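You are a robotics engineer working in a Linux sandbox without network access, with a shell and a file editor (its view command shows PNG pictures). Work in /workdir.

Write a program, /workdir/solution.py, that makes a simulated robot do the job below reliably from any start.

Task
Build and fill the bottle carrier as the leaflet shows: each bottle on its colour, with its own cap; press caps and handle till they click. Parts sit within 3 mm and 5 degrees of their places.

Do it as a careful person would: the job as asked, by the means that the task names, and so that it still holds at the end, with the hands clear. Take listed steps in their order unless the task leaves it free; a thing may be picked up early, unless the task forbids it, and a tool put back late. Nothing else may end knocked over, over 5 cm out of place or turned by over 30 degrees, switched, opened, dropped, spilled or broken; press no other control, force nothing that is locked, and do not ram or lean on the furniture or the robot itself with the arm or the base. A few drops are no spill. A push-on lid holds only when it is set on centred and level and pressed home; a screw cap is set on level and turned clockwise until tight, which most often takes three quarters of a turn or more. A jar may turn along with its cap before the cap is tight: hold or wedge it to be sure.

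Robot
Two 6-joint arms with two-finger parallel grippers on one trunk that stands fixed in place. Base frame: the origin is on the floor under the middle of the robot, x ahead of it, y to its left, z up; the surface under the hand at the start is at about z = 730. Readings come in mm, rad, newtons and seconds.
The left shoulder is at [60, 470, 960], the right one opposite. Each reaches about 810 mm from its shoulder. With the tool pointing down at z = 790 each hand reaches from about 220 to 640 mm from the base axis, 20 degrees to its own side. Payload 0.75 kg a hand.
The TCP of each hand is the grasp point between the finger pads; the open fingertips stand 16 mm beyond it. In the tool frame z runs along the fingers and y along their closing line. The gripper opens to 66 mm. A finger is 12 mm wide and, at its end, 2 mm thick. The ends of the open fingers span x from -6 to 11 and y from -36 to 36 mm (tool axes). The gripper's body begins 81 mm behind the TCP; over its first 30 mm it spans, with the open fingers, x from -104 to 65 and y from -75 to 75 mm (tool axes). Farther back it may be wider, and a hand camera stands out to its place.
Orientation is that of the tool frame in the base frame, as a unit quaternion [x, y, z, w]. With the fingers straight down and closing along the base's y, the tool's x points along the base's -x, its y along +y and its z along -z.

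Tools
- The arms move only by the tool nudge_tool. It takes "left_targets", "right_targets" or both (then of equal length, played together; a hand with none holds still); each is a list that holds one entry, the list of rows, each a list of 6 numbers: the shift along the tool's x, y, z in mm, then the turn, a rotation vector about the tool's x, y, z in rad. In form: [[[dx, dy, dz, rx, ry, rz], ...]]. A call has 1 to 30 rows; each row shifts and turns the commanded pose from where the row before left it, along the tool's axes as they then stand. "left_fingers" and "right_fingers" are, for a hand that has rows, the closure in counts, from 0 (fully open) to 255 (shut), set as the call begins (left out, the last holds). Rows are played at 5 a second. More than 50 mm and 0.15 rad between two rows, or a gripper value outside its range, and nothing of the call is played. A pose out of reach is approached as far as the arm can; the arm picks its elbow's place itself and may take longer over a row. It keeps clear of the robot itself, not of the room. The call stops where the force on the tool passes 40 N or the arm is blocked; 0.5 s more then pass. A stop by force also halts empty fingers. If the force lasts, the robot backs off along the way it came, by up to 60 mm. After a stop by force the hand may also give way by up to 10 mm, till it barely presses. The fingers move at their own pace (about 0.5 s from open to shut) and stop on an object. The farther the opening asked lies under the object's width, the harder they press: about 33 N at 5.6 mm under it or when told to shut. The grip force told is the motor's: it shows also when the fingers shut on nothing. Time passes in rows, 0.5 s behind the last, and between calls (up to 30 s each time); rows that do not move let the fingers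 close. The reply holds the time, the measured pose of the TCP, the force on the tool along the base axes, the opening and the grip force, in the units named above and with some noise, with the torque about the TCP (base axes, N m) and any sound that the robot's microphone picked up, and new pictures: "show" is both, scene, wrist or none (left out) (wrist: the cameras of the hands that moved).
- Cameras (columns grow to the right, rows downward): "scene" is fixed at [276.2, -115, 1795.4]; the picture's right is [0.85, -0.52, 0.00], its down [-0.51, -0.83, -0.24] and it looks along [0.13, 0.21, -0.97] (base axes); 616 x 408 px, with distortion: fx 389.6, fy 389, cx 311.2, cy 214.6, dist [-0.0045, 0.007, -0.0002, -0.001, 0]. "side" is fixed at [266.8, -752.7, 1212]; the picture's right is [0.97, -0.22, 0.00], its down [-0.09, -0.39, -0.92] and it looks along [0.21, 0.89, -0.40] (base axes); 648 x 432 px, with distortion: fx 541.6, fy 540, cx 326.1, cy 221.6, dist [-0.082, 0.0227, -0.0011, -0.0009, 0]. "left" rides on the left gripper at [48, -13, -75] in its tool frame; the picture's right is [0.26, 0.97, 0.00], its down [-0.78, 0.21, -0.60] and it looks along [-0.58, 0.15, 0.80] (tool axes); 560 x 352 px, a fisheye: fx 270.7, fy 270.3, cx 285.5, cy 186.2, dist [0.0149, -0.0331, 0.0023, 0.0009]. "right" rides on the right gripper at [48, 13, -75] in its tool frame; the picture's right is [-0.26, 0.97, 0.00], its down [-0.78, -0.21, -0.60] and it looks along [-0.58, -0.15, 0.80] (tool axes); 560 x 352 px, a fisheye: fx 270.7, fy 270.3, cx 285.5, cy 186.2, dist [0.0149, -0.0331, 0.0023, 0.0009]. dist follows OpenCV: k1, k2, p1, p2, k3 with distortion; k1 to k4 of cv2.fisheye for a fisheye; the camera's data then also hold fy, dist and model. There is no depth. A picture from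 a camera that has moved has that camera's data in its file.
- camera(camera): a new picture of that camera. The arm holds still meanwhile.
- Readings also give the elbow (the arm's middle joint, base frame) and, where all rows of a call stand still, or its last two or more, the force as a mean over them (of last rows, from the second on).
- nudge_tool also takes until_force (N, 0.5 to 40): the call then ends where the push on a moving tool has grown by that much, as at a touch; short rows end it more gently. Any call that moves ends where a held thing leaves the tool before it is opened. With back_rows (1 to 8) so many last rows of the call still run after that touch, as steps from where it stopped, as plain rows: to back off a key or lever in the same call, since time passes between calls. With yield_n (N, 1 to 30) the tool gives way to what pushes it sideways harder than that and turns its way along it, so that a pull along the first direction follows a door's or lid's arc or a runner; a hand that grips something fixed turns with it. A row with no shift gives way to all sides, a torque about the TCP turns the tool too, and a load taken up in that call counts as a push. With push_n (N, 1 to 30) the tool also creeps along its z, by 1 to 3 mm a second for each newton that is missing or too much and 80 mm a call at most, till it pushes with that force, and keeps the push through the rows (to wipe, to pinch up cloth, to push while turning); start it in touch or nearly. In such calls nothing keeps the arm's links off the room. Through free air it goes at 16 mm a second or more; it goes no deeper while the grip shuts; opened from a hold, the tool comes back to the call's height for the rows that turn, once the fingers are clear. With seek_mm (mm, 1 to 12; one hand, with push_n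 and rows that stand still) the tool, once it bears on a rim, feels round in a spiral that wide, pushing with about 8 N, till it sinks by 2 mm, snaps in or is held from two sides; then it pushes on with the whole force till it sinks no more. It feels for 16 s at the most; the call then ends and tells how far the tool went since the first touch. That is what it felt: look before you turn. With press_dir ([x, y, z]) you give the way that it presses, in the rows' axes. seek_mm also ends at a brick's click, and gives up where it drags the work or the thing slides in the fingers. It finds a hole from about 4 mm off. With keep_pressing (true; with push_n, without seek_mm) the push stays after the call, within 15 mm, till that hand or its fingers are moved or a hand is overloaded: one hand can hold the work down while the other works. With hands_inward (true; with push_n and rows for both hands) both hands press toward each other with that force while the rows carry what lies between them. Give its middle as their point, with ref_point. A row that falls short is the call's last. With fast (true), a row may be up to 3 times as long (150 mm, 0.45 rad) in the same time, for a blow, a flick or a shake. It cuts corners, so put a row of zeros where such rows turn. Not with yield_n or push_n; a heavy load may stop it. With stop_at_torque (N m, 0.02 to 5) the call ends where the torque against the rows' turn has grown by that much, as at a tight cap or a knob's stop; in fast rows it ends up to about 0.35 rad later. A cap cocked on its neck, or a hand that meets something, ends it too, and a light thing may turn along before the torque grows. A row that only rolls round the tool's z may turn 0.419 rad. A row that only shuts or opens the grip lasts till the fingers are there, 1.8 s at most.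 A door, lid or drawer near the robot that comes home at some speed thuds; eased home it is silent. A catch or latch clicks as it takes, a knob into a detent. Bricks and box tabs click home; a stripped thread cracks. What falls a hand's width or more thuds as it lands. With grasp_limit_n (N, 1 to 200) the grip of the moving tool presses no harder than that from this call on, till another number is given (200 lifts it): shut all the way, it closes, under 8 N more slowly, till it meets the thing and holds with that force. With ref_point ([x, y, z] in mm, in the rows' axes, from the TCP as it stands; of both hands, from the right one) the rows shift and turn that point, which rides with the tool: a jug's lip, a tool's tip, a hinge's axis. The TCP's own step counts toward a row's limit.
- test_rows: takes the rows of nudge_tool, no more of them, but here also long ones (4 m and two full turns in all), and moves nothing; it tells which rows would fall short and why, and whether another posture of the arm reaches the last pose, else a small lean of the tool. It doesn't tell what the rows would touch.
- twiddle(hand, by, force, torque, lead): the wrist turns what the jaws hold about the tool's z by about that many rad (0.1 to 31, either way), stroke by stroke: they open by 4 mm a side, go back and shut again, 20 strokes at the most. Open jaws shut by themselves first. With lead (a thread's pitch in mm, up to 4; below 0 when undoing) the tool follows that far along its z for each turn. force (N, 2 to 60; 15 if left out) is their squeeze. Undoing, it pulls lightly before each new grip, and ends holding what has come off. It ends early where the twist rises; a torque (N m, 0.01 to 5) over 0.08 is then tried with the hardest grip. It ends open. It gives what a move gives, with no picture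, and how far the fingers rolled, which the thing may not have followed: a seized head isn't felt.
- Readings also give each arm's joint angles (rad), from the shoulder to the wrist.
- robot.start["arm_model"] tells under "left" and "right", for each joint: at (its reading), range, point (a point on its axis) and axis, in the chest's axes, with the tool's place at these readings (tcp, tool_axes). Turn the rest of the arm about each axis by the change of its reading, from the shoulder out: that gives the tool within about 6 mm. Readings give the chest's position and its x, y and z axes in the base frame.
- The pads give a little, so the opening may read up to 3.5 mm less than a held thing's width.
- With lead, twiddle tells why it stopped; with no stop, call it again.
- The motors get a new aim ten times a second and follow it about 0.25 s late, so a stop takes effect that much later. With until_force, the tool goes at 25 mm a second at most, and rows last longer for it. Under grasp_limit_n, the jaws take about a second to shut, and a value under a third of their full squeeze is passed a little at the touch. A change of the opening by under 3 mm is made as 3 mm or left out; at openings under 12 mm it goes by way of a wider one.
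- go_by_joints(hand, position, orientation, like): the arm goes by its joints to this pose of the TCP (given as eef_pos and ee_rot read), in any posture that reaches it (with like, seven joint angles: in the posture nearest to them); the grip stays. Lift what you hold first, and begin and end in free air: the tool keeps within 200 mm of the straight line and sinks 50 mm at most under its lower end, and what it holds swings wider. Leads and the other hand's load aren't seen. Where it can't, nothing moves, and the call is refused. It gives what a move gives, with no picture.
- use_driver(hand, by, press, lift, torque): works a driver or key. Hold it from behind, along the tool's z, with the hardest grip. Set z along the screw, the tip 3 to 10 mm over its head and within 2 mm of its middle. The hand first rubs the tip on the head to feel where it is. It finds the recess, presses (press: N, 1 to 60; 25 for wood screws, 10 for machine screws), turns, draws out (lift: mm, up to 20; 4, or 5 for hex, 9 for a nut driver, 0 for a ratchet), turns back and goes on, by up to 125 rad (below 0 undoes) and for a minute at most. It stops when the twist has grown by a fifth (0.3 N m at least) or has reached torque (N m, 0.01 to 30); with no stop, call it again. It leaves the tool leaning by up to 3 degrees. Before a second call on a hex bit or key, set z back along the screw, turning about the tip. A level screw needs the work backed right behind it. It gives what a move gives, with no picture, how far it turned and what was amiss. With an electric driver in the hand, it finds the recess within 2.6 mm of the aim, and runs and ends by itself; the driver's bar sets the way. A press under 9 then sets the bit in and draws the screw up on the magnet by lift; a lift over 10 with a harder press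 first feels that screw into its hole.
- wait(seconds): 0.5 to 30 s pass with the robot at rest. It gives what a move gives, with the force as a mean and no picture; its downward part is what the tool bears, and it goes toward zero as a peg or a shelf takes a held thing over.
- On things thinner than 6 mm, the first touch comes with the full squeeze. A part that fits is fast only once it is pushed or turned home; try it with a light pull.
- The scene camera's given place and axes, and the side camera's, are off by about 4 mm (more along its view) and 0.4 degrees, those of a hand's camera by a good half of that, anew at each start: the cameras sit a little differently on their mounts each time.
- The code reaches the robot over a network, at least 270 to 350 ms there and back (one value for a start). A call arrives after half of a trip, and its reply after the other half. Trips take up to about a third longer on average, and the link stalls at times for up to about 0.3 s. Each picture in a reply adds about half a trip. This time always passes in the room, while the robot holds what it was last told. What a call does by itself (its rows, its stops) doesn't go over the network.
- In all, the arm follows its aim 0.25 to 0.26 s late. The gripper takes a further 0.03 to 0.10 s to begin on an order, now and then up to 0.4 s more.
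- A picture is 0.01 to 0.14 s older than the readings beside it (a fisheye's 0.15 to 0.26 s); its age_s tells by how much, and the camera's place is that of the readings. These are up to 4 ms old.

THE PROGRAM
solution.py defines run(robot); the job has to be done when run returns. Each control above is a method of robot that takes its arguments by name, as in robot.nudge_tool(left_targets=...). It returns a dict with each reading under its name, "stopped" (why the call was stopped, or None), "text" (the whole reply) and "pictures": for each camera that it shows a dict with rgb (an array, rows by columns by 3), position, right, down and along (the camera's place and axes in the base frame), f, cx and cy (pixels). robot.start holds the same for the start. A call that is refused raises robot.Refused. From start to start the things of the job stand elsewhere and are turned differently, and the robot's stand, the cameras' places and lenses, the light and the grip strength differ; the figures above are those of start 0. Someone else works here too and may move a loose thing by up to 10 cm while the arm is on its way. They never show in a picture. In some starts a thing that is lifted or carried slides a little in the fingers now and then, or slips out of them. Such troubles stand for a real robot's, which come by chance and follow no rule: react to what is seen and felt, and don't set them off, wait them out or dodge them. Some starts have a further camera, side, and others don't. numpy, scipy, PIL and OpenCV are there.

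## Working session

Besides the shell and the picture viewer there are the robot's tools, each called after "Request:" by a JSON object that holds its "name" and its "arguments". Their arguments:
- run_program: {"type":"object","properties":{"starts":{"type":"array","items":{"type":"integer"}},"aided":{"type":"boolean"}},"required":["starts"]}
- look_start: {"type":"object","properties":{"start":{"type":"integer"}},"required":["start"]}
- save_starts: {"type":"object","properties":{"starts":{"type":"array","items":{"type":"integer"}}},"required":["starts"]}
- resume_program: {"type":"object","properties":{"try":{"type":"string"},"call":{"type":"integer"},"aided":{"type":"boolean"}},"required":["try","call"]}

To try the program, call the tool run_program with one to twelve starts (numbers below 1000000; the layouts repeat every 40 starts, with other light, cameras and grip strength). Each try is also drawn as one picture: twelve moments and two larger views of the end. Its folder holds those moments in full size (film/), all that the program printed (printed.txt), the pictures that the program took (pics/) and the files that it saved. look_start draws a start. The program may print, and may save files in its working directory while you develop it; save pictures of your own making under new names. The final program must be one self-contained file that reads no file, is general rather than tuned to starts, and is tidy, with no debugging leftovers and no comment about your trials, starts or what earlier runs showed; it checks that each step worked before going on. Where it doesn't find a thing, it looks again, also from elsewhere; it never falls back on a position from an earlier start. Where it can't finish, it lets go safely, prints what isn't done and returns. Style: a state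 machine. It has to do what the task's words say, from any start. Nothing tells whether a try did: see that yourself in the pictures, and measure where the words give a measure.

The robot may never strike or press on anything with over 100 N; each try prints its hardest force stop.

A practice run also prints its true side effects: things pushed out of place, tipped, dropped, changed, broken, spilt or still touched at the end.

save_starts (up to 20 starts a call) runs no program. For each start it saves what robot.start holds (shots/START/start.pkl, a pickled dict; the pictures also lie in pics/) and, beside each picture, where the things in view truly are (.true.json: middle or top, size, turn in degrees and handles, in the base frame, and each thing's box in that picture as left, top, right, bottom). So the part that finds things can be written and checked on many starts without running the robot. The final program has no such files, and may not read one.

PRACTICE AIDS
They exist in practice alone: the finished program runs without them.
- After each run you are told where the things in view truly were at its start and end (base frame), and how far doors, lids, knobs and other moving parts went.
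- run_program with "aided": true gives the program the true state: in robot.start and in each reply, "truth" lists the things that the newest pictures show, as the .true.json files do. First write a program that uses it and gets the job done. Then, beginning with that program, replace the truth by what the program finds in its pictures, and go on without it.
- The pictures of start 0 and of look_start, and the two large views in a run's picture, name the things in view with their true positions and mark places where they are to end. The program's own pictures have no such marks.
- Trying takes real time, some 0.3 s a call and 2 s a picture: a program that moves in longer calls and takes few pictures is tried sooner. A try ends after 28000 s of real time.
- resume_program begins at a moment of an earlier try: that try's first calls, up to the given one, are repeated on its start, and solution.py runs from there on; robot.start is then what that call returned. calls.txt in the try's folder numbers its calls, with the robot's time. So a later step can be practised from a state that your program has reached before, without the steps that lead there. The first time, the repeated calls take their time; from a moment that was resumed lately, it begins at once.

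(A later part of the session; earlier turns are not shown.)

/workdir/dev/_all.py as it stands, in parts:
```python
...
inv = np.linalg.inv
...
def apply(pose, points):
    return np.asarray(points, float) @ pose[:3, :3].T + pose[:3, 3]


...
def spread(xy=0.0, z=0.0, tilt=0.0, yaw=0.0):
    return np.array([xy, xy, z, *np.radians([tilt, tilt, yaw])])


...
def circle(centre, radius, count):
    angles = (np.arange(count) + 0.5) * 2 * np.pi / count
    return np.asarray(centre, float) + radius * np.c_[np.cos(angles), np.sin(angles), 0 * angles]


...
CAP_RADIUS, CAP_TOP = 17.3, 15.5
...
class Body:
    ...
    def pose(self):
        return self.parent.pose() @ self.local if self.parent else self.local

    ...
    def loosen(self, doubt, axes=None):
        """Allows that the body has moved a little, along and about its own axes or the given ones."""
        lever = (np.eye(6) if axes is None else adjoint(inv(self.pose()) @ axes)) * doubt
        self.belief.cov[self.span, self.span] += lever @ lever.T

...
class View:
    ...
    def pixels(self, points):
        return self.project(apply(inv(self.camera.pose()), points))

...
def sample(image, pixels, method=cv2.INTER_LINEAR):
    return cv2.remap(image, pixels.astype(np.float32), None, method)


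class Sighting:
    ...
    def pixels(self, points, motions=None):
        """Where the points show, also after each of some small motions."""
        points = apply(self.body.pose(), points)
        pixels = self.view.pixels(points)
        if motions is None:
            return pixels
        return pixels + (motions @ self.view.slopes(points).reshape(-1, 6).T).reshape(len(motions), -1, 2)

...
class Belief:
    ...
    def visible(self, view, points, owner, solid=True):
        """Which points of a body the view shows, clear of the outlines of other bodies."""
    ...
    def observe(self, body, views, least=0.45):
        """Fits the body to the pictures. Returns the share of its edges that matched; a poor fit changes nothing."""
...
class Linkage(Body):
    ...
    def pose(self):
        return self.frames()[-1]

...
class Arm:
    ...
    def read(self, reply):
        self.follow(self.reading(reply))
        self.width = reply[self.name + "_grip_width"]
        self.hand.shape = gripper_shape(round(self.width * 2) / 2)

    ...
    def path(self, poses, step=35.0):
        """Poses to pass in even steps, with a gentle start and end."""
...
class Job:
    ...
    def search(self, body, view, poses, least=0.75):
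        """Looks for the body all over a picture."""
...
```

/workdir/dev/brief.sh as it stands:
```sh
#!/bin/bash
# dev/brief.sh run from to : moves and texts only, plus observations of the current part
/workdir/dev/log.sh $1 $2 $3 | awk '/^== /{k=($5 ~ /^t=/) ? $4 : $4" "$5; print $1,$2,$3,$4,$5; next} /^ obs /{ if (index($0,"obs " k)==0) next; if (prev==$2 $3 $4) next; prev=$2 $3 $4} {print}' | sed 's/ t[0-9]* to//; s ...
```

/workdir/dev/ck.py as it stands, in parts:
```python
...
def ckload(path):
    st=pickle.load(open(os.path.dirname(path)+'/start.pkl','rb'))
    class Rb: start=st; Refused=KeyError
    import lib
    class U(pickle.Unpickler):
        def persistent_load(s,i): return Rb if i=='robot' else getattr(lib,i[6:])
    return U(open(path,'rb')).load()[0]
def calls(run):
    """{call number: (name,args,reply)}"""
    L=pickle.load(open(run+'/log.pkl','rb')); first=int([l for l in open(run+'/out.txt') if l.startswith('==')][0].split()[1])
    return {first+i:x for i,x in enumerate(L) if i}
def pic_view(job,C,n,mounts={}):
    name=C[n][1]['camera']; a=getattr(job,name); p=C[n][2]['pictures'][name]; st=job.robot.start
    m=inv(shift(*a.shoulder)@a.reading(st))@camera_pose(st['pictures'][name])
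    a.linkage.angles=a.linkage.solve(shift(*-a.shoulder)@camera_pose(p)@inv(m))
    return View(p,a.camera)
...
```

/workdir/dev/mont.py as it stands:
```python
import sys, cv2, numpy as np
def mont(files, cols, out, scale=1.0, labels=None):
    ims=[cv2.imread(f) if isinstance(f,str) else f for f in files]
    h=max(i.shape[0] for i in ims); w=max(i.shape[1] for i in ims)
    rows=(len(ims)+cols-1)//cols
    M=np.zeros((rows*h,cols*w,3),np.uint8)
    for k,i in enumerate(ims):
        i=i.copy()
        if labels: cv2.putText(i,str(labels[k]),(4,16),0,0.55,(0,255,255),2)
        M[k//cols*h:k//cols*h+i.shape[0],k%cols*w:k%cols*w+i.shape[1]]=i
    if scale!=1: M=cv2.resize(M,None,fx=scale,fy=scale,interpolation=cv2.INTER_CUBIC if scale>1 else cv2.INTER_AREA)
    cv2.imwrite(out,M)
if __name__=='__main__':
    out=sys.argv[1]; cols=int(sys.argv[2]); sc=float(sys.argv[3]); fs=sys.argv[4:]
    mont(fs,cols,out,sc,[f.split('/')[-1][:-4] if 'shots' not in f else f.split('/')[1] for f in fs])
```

View /tmp/m.jpg

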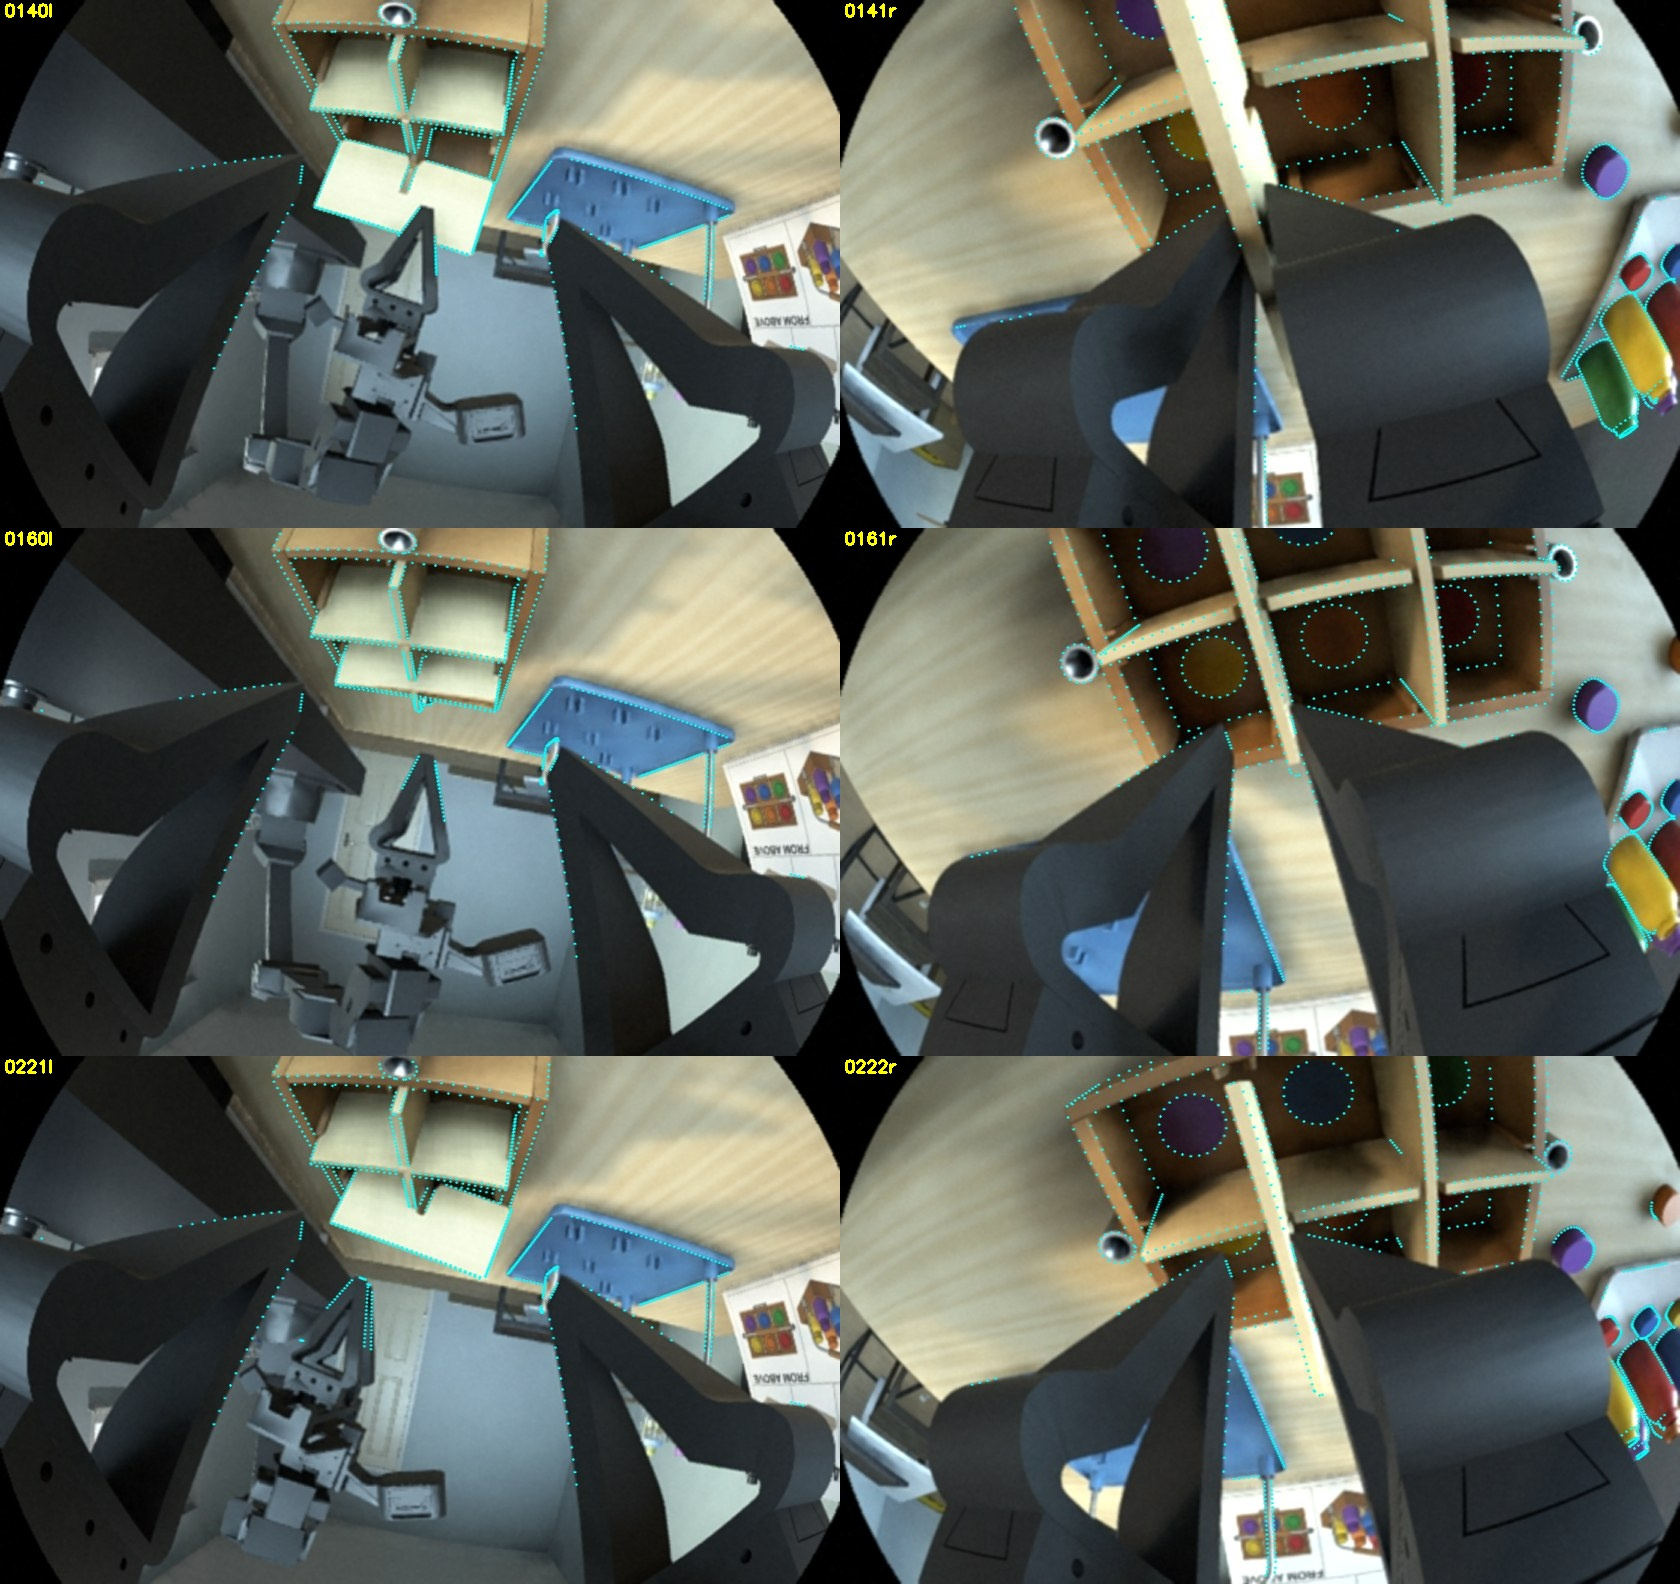

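```bash
cd /workdir/dev; python tr.py 028_start18 135 162 "short divider" | grep -v "^ obs" | cut -c1-170; cat tr.py; grep -n "obs short divider 0160l+0161r" ../runs/028_start18/out.txt
```

```text
 135 r [334 -2 871] err [1.1 -0.2 -2.4] 0.3d F [0 0 1] [3.1 -0.4 77.6] | [-30.9 -0.4 37.0] t0 [32.1 -1.6 114.0] t8
 139 r [334 -2 851] err [1 -0.9 1.2] 0.3d F [1 1 1] [3 -1.2 60.7] | [-30.9 -0.4 37.0] t0 [33.2 -0.7 97.0] t8
== 141 insert short divider
 142 r [334 -2 846] err [-0.5 -0.8 0.1] 0.4d F [0 -1 0] [1.3 -0.5 54.7] | [-30.9 -0.4 37.0] t0 [32.1 -2.6 91.0] t8
 143 r [334 -2 846] err [-0.5 -1 -0.6] 0.4d F [0 -2 1] [1.3 -0.7 54] | [-30.9 -0.4 37.0] t0 [33.1 -2.7 91.0] t8
 144 r [334 -2 846] err [-0.9 -1.4 -2.5] 0.6d F [-3 -4 1] [0.9 -1.2 52.1] | [-30.9 -0.4 37.0] t0 [33.1 -2.7 89.0] t7
 145 r [334 -2 846] err [0.8 -0.9 -2.3] 0.5d F [-2 -4 0] [2.9 -0.7 52.1] | [-30.9 -0.4 37.0] t0 [32.2 -0.6 89.0] t8
 146 r [334 -2 846] err [-0.6 -0.1 -3.8] 0.7d F [-3 -5 1] [1.2 0.2 50.8] | [-30.9 -0.4 37.0] t0 [32.1 -2.6 88.0] t8
 147 r [334 -2 834] err [1.5 3.5 5.3] 1.2d F [0 0 7] [4.2 4 47.6] | [-30.9 -0.4 37.0] t0 [29.2 -0.5 85.0] t6
 148 r [334 -2 834] err [3.7 0.4 0.1] 1.3d F [0 -4 6] 4 [6.1 1.1 42.4] | [-30.9 -0.4 37.0] t0 [31.2 1.4 81.0] t3
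 149 r [330 -3 834] err [4.4 1.3 -0.6] 0.9d F [4 6 -2] [2.8 1.6 41.7] | [-30.9 -0.4 37.0] t0 [30.1 -2.5 81.0] t2
 150 r [334 -2 828] err [3.3 1.7 1.9] 1.2d F [-2 -6 1] [2.4 2.1 39] | [-30.9 -0.4 37.0] t0 [30.2 -0.6 79.0] t1
 151 r [338 -2 820] err [4.2 0.3 0] 0.8d F [-3 -7 1] [3.1 0.5 30.2] | [-30.9 -0.4 37.0] t0 [31.3 2.4 70.0] t5
 152 r [338 -2 813] err [4.7 1.2 2.3] 0.5d F [-1 -3 3] [3.9 1.2 25.7] | [-31.9 -0.4 37.0] t0 [31.2 1.4 66.0] t6
 153 r [338 -2 813] err [4.7 1.5 -1.8] 0.7d F [0 -2 1] 4 [4 1.6 21.6] | [-30.9 -0.4 37.0] t0 [32.2 1.4 62.0] t6
 154 r [338 -2 801] err [4.3 1.6 8.6] 1.0d F [-3 -4 17] [4.2 2 19.9] | [-30.9 -0.4 37.0] t0 [32.2 1.4 60.0] t5
 155 r [338 -2 801] err [4.2 1.8 8.3] 1.3d F [-3 -6 18] 4 [4.2 2.3 19.5] | [-30.9 -0.4 37.0] t0 [32.2 1.4 59.0] t5
 156 r [338 -2 801] err [4.1 1.6 7.6] 1.2d F [-4 -7 19] 8 [4 2 18.8] | [-30.9 -0.4 37.0] t0 [32.2 1.4 59.0] t5
 157 r [338 -2 808] err [3.9 1.3 -0.1] 1.1d F [-1 -2 2] [3.8 1.7 18.7] | [-30.9 -0.4 37.0] t0 [32.2 1.4 59.0] t5
== 157 release short divider
 158 r fingers 189 w 16.6 F 0.0 | [-30.9 -0.4 37.0] t0 [32.2 0.4 42.0] t3
 159 r [341 -2 867] err [-0.2 -1.1 0.2] 0.3d F [1 0 -3] | [-30.9 -0.4 37.0] t0 [32.2 0.4 42.0] t3
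== 161 check short divider
CHECK short divider False False [2.7 0.1 8.9 0.3 -0.6 0.1]
== 161 press short divider
 162 r fingers 254 w 0.0 F 25.4 | [-30.9 -0.4 37.0] t0 [32.2 0.4 42.0] t3

"""tr.py run from to name: log lines with the thing's true place in the carrier's frame"""
from rel import *
import re,subprocess
run,a,b,name=sys.argv[1],int(sys.argv[2]),int(sys.argv[3]),sys.argv[4]
C=calls('../runs/'+run)
for l in subprocess.run(['./brief.sh',run,str(a),str(b)],capture_output=True,text=True).stdout.split('\n'):
    m=re.match(r' (\d+) ',l); x=''
    if m and int(m[1]) in C and not isinstance(C[int(m[1])][2],Exception):
        T=C[int(m[1])][2].get('truth') or []; K=tcar(T)
        if K is not None: x=' | '+' '.join(f"{apply(inv(K),t['centre']).round(1).tolist()} t{t['tilt']}" for t in T if name in t['name'] and norm(np.array(t['centre'][:2])-K[:2,3])<130)
    print(l.rstrip()+x.replace(',',''))
331:      obs short divider 0160l+0161r q=0.51 [ 1.4  0.3 -2.4  0.8 -0.7  0.2]
332:      obs short divider 0160l+0161r q=0.78 [ 0.8  0.7 -9.7  0.5 -0.1  0.2]
```

```bash
cd /workdir; grep -n "^== .*name plate" runs/028_start18/out.txt; grep "obs name plate" runs/028_start18/out.txt | sed -n 1,30p | cut -c1-60 | tr '\n' ';'; ls runs/028_start18/pics | head -3; cat dev/ck.py dev/lib.py
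```

```text
513:== 256 grasp name plate t=469 real=514 cpu=42
522:== 265 carry name plate t=486 real=529 cpu=43
547:== 275 insert name plate t=506 real=559 cpu=45
562:== 289 release name plate t=524 real=588 cpu=45
574:== 293 check name plate t=527 real=594 cpu=46
576:== 293 choose name plate t=527 real=594 cpu=46
      obs name plate 0025r q=0.98 [-0.2 -0.5 -0.   0.5 -0.3 ;      obs name plate 0027r q=0.98 [-0.5  0.   0.   0.   0.3 ;      obs name plate 0064r q=1.00 [-0.1  0.4 -0.3 -0.2  0.  ;      obs name plate 0066r q=0.89 [-0.  -0.2 -0.  -0.1  0.  ;      obs name plate 0231l q=0.89 [ 0.2  0.2  0.   0.  -0.  ;      obs name plate 0239l q=0.93 [ 0.2  0.2 -0.   0.1 -0.1 ;      obs name plate 0242l q=0.97 [ 0.1  0.1 -0.   0.1 -0.  ;      obs name plate 0255l q=0.92 [-0. -0. -0. -0.  0.  0.];      obs name plate 0260r q=0.98 [-0.4 -0.1 -0.  -0.2  0.1 ;      obs name plate 0262r q=0.90 [ 0.2 -0.1 -0.  -0.  -0.  ;      obs name plate 0271l+0272r q=0.73 [ 0.9 -1.1  0.5 -0.5;      obs name plate 0271l+0272r q=0.70 [ 0.9 -0.9  0.6 -0.4;      obs name plate 0271l+0272r q=0.82 [-4.5 -2.  -2.2  1.5;      obs name plate 0274l+0275r q=0.84 [-0.3 -0.2 -0.2 -0.2;      obs name plate 0292l+0293r q=1.00 [ 0.4 -2.5 -1.3 -1.1;      obs name plate 0314l q=0.91 [ 0.1 -0.1  0.1 -0.1  0.1 ;      obs name plate 0315r q=0.95 [ 0.4 -0.1  0.5 -0.  -0.5 ;      obs name plate 0317l q=0.96 [ 0.2 -0.1  0.  -0.2 -0.  ;      obs name plate 0318r q=0.95 [ 0.2 -0.1  0.1 -0.  -0.1 ;      obs name plate 0334l q=0.93 [ 0.2  0.   0.   0.  -0.  ;      obs name plate 0335r q=0.89 [ 0.1 -0.   0.   0.  -0.  ;      obs name plate 0475l q=1.00 [-0.1 -0.1 -0.  -0.   0.  ;      obs name plate 0478l q=1.00 [-0.2 -0.1 -0.  -0.1  0.  ;      obs name plate 0503l q=0.98 [ 0.1  0.1  0.   0.1  0.  ;      obs name plate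 0534l q=0.96 [ 0.  0. -0.  0. -0. -0.];      obs name plate 0635l q=0.97 [ 0.1 -0.1  0.   0.1  0.  ;      obs name plate 0658l q=1.00 [ 0.   0.1 -0.   0.1 -0.  ;      obs name plate 0677l q=0.86 [-0. -0. -0.  0. -0.  0.];      obs name plate 0687l q=0.89 [-0. -0.  0. -0. -0. -0.];      obs name plate 0699l q=0.86 [-0.1 -0.  -0.  -0.   0.  ;000_left.json
000_left.png
000_right.json
"""load a checkpoint offline"""
from lib import *
import __main__
def ckload(path):
    st=pickle.load(open(os.path.dirname(path)+'/start.pkl','rb'))
    class Rb: start=st; Refused=KeyError
    import lib
    class U(pickle.Unpickler):
        def persistent_load(s,i): return Rb if i=='robot' else getattr(lib,i[6:])
    return U(open(path,'rb')).load()[0]
def calls(run):
    """{call number: (name,args,reply)}"""
    L=pickle.load(open(run+'/log.pkl','rb')); first=int([l for l in open(run+'/out.txt') if l.startswith('==')][0].split()[1])
    return {first+i:x for i,x in enumerate(L) if i}
def pic_view(job,C,n,mounts={}):
    name=C[n][1]['camera']; a=getattr(job,name); p=C[n][2]['pictures'][name]; st=job.robot.start
    m=inv(shift(*a.shoulder)@a.reading(st))@camera_pose(st['pictures'][name])
    a.linkage.angles=a.linkage.solve(shift(*-a.shoulder)@camera_pose(p)@inv(m))
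    return View(p,a.camera)
def fresh(j):
    """today's shapes for an old checkpoint"""
    n=Job(j.robot)
    for a,b in zip(j.belief.bodies,n.belief.bodies):
        if 'hand' in a.name.split(): a.shape=gripper_shape(round(getattr(j,a.name.split()[0]).width*2)/2)
        else: a.shape=b.shape
    return j
import glob, pickle, json, sys, os
sys.path.insert(0,'/workdir/dev')
exec(compile(''.join(open(f).read() for f in sorted(glob.glob('/workdir/src/*.py'))),'/workdir/dev/_all.py','exec'))
open('/workdir/dev/_all.py','w').write(''.join(open(f).read() for f in sorted(glob.glob('/workdir/src/*.py'))))
from mont import mont
np.set_printoptions(suppress=True,precision=2,linewidth=200)
def draw(view,bodies,sc=2,crop=None):
    im=cv2.resize(np.clip(view.image,0,255).astype(np.uint8)[...,::-1],None,fx=sc,fy=sc,interpolation=cv2.INTER_CUBIC)
    for b in bodies:
        if not(b.known and b.shape): continue
        s=Sighting(view,b)
        if len(s.points):
            for u in (s.pixels(s.points)+.5)*sc-.5: cv2.circle(im,tuple(np.round(u*16).astype(int)),13,(255,255,0),-1,cv2.LINE_AA,4)
    if crop: im=im[int(crop[1]*sc):int(crop[3]*sc),int(crop[0]*sc):int(crop[2]*sc)]
    return im
def desc(M): return np.r_[M[:3,3],heading(M[:3,0]),slant(M)].round(1)
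```

```bash
cd /workdir; python dev/mont.py /tmp/m.jpg 2 1 runs/028_start18/ov/{0025r,0260r,0271l,0272r,0292l,0314l}.jpg
```

```text
(no output)
```

View /tmp/m.jpg

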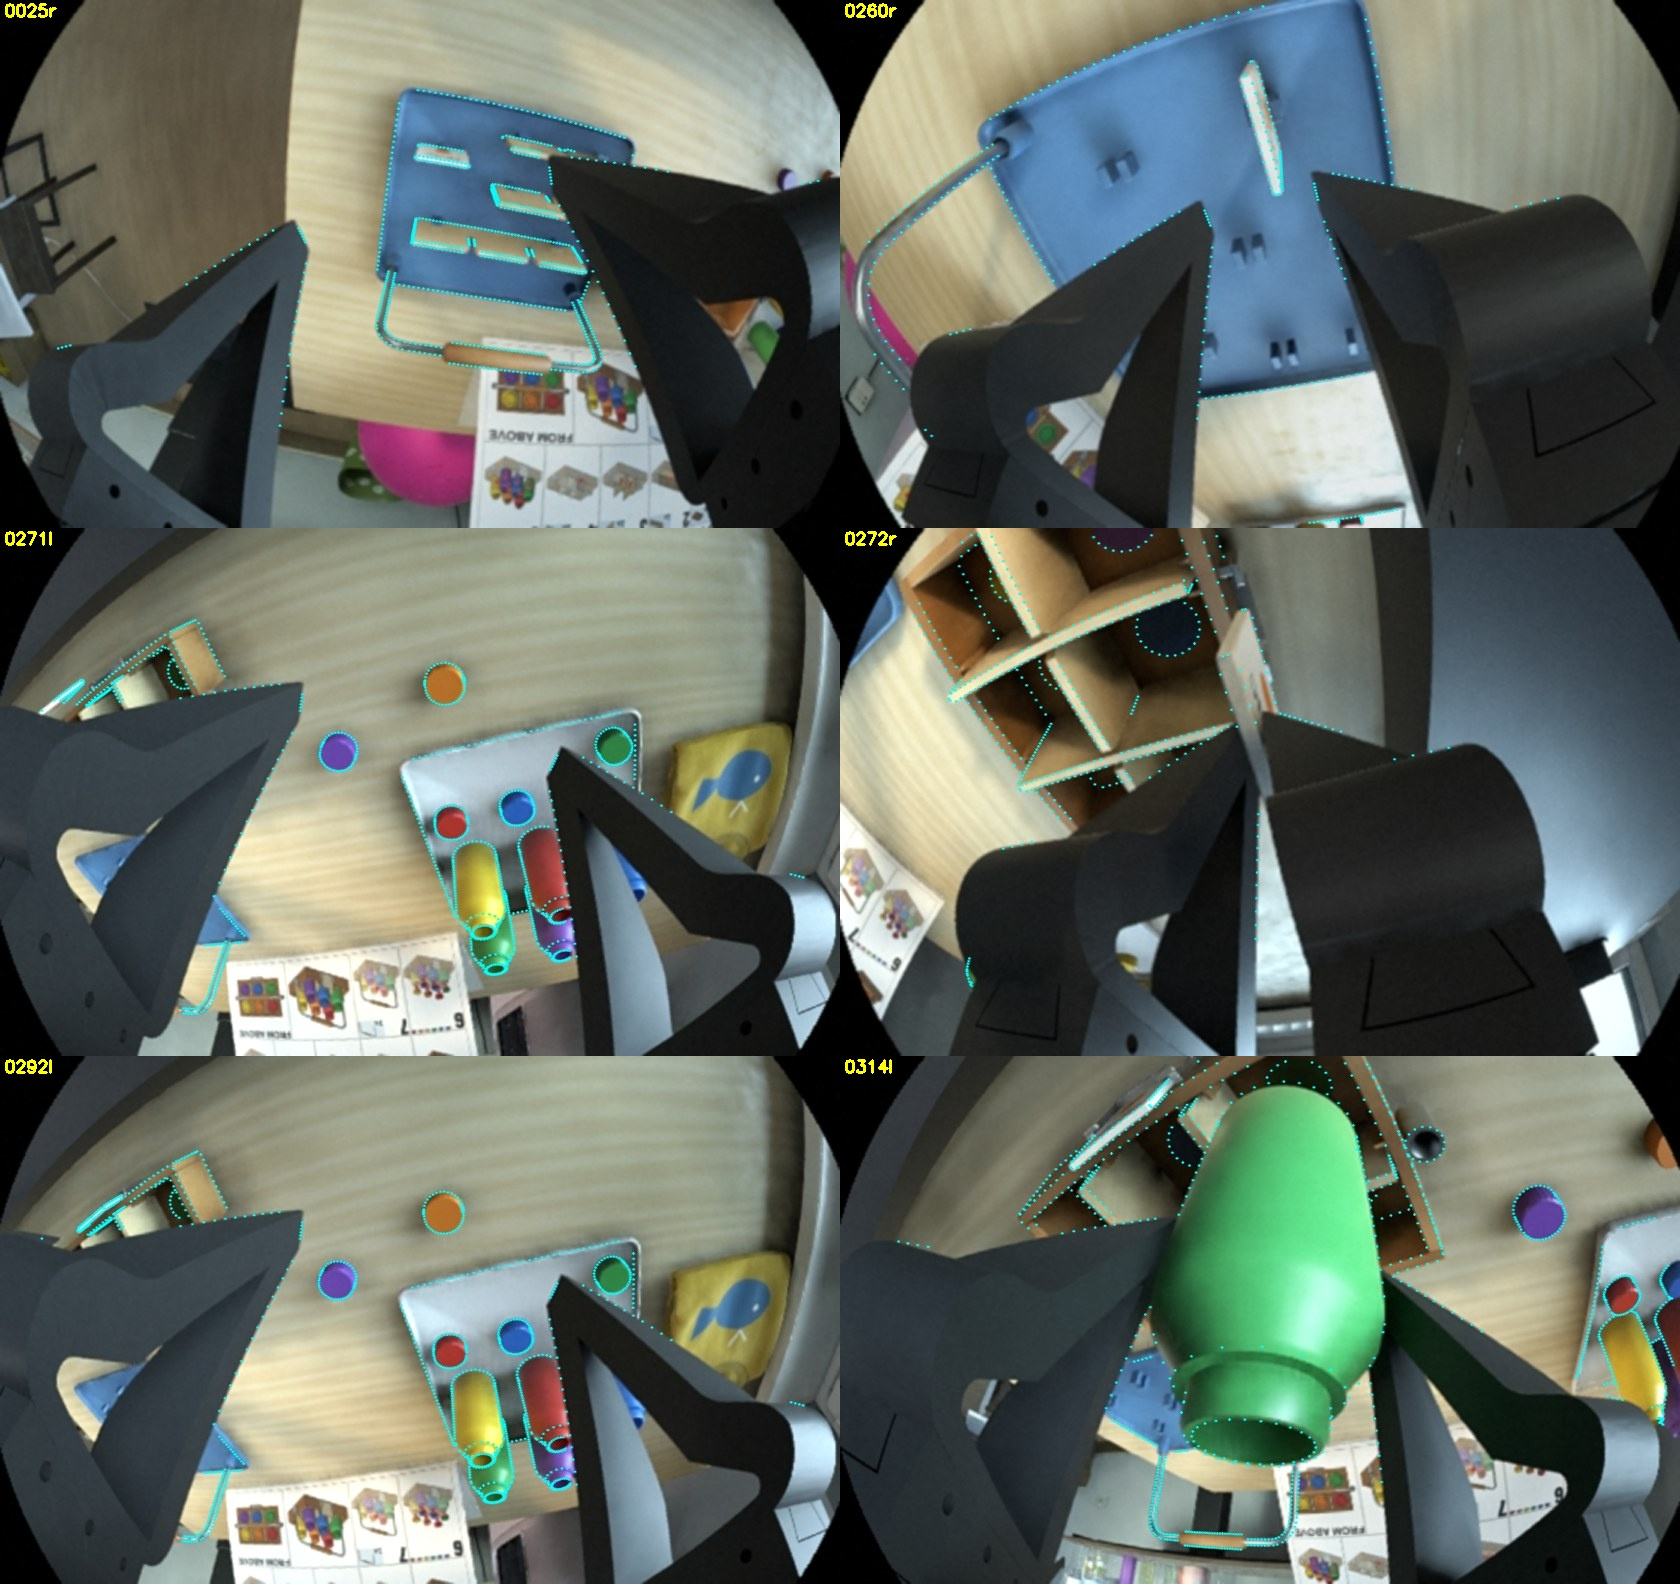

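```bash
cd /workdir/dev; cat > plate.py <<'E'
from ck import *
import re
tiles=[];labels=[]
for s in (11,12,13,14,15,16,17,18,19,20,21,22):
    run=f'../runs/028_start{s}'; C=calls(run)
    n=int(re.search(r'== (\d+) insert name plate',open(run+'/out.txt').read())[1])
    j=ckload(f'{run}/ck/{n:04d}_insert.pkl'); p=j.part
    k=[i for i in (n-1,n) if C[i][1]['camera']==p.arm.fellow.name][0]
    v=pic_view(j,C,k); eye=apply(inv(p.pose()),v.camera.pose()[:3,3]); side=np.sign(eye[1])
    xs,zs=np.meshgrid(np.arange(-30,30,.25),np.arange(63,-5,-.25))
    pts=np.stack([-side*xs,0*xs+2*side,zs],-1)
    im=sample(v.image,v.pixels(apply(p.pose(),pts)),cv2.INTER_CUBIC)
    tiles.append(np.clip(im,0,255).astype(np.uint8)[...,::-1].copy()); labels.append(f'{s} {eye.round()}')
mont(tiles,6,'/tmp/m.jpg',1,labels)
E
OMP_NUM_THREADS=1 python plate.py
```

```text
(no output)
```

View /tmp/m.jpg

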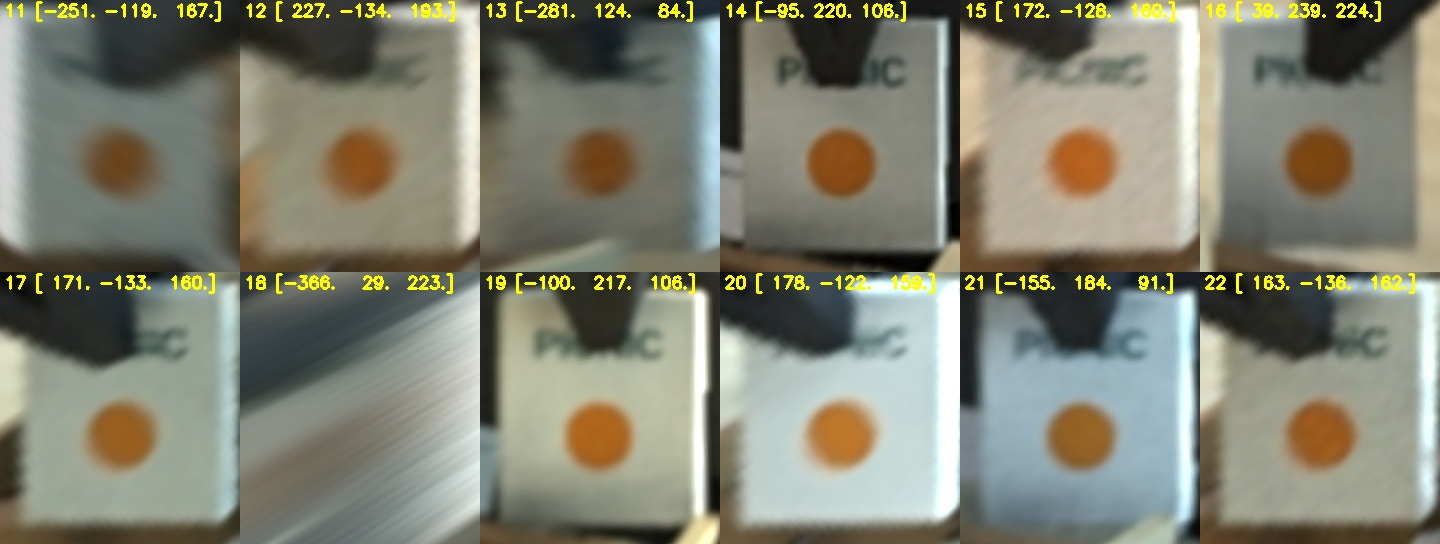

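```bash
cd /workdir/dev; cat ed.py; ls ../runs/027_start2/ck | awk -F_ '$1>428 && $1<450' | tr '\n' ' '; cat > ring.py <<'E'
from ck import *
run='../runs/027_start2'; C=calls(run)
f=sorted(g for g in glob.glob(run+'/ck/*_carry.pkl') if int(os.path.basename(g)[:4])>430)[0]; print(f)
j=ckload(sorted(g for g in glob.glob(run+'/ck/*_grasp.pkl') if int(os.path.basename(g)[:4])>430)[0]); p=j.part
tiles=[]
for k in (439,441):
    v=pic_view(j,C,k); p.loosen(spread(2)); print(j.belief.observe(p,[v]))
    xs,ys=np.meshgrid(np.arange(-25,25,.1),np.arange(-25,25,.1))
    im=sample(v.image,v.pixels(apply(p.pose(),np.stack([xs,ys,0*xs+15.5],-1))),cv2.INTER_CUBIC)
    im=np.clip(im,0,255).astype(np.uint8)[...,::-1].copy()
    for r in (13,14,15,16,17):
        for a in np.radians(np.arange(0,360,30)): cv2.circle(im,(int(250+10*r*np.cos(a)),int(250+10*r*np.sin(a))),1,(255,255,0),-1)
    tiles.append(im)
mont(tiles,2,'/tmp/m.jpg')
E
OMP_NUM_THREADS=1 python ring.py
```

```text
def sub(path,pairs):
    s=open('/workdir/src/'+path).read()
    for a,b in pairs:
        assert s.count(a)==1,(path,a,s.count(a))
        s=s.replace(a,b)
    open('/workdir/src/'+path,'w').write(s)
def method(path,name,text,cls=None):
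    """replace a method (up to the next def/class at the same or lower depth)"""
    import re
    s=open('/workdir/src/'+path).read(); o=s.index('class '+cls) if cls else 0
    a=s.index('    def '+name+'(',o); m=re.compile(r'\n(    def |    @|    # -|\nclass |\ndef )').search(s,a+5)
    b=m.start()+1 if m else len(s)
    tail='' if not m or not text else '\n' if not m[1].startswith('\n') else '\n'
    s=s[:a]+(text.strip('\n')+'\n' if text else '')+tail+s[b:]
    open('/workdir/src/'+path,'w').write(s)
0430_recover.pkl 0432_locate.pkl 0436_choose.pkl 0436_grasp.pkl 0446_carry.pkl ../runs/027_start2/ck/0446_carry.pkl
0.8163265306122449
0.8367346938775511
```

View /tmp/m.jpg

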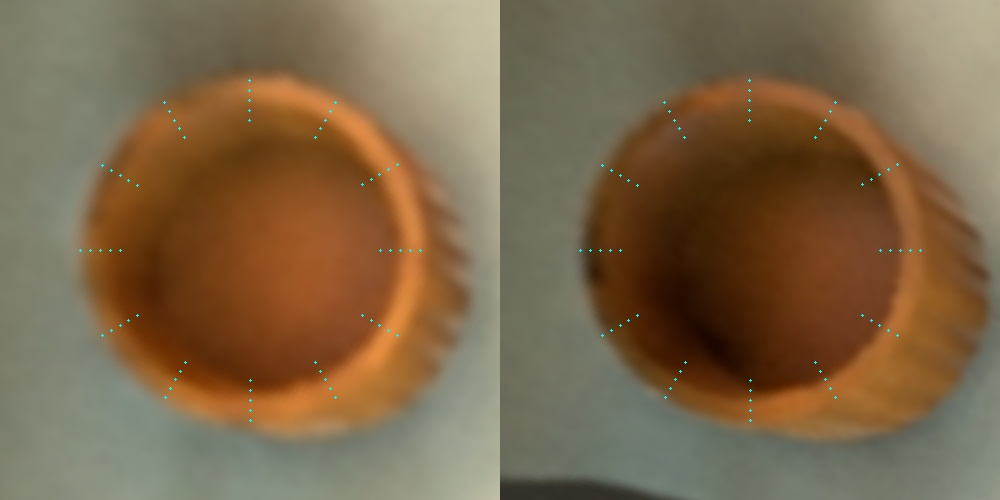

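```bash
cd /workdir/dev; cat > even.py <<'E'
from ck import *
import re
disc=np.vstack([circle((0,0,CAP_TOP),r,n) for r,n in ((3,4),(7,10),(10,14),(13,18))])
for run in sorted(glob.glob('../runs/02[78]_*')):
    C=calls(run); txt=open(run+'/out.txt').read(); out=[]
    for m in re.finditer(r'== (\d+) grasp (\w+) cap(.*?)\n== ',txt,re.S):
        j=ckload(f'{run}/ck/{int(m[1]):04d}_grasp.pkl'); p=j.part
        for k in sorted(set(map(int,re.findall(rf'obs {m[2]} cap (\d+)',m[3])))):
            v=pic_view(j,C,k); p.loosen(spread(2)); q=j.belief.observe(p,[v])
            if not q or q<0.45: continue
            pts=apply(p.pose(),disc); px=v.pixels(pts)[j.belief.visible(v,pts,p,False)]
            s=sample(v.hsv[...,2],px[None])[0]
            A=np.c_[px-px.mean(0),np.ones(len(px))]; r=s-A@np.linalg.lstsq(A,s,rcond=None)[0]
            out.append(f'{m[2][0]}{100*s.std()/s.mean():.0f}/{100*r.std()/s.mean():.0f}')
    print(run[8:],' '.join(out),flush=True)
E
OMP_NUM_THREADS=1 python -u even.py 2>&1 | tail -22
```

```text
027_start0 r2/1 r2/1 r1/1 r5/2 r1/1 r4/2
027_start10 r1/1 r2/1 o2/1 o10/2 y2/1 y6/2 g1/1 g12/2 b2/1 b12/2 p2/1 p7/2
027_start2 r1/1 r8/3 o1/1 o6/2 o15/11 o26/19 o14/14 o16/16 o13/13 o17/17 o13/12 o18/18 o13/12 o22/19 o13/12 o21/19
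027_start3 r1/1 r4/1 o1/1 o9/2 y1/0 y10/3 g2/1 g6/1 b1/1 b11/3 p2/1 p4/2
027_start5 r1/1 r3/2 o3/2 o6/3 y1/1 y4/2 g2/1 g3/2 b1/0 b7/2 p1/1 p9/3
027_start6 r1/0 r7/4 o0/0 o12/10 y0/0 y8/3 g1/0 g2/2 b0/0 b16/10 b1/1 b5/2 p1/0 p9/8
027_start7 
027_start9 r1/0 r7/4 o6/2 o5/4 y1/1 y4/4 g1/1 g3/2 b1/0 b7/6 p1/1 p8/4
028_start11 r1/1 r2/1 o3/1 o6/2 y1/1 y3/1 g3/1 g2/1 g13/4 b2/1 b13/3 p1/1 p2/1
028_start12 r1/1 r2/1 o3/1 o1/1 o2/2 y1/1 y25/8 g2/1 g5/1 p2/1 p15/9 b1/1 b8/3
028_start13 r1/1 r6/4 o1/1 o5/4 y1/1 y3/2 g1/1 g4/1 b1/1 b4/3 p1/1 p4/4
028_start14 r1/0 r4/3 o7/2 o6/3 y1/1 y2/1 g2/1 g9/3 b1/1 b10/4 p1/1 p3/3
028_start15 r2/1 r4/2 o2/1 o3/3 y2/1 y13/3 g3/2 g9/2 b1/1 b9/3 p1/1 p12/3
028_start16 r1/1 r1/1 r8/5 o1/0 o17/5 y1/1 y10/4 y6/4
028_start17 r1/0 r9/4 o0/0 o1/0 o11/5 y1/0 y11/4 g1/1 g2/1 b1/0 b13/5 p1/1 p7/7
028_start18 r2/1 r5/1 o0/0 o5/2 y1/1 y6/2 g1/1 g2/1 b1/1 b15/3 p1/1 p2/1
028_start19 r1/0 r2/1 o8/1 o8/1 y0/0 y9/6 g5/2 g5/3 b5/1 b6/2 p1/1 p5/2
028_start20 r2/1 r3/1 o1/0 o14/4 y2/1 y12/6 g1/1 g4/2 b2/0 b20/4 p1/0 p12/5
028_start21 r1/1 r3/2 o1/1 o12/6 y2/1 y9/6 g2/1 g18/5 b2/1 b20/3 p4/1 p9/2 p4/1 p9/2 p5/1 p9/2 p4/1 p9/2 p4/1 p9/2 p4/1 p9/2 p4/1 p9/1
028_start22 r1/1 r4/3 o1/1 o6/3 y1/1 y12/2 g2/1 g5/1 b1/1 b13/3 p1/1 p3/2
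```

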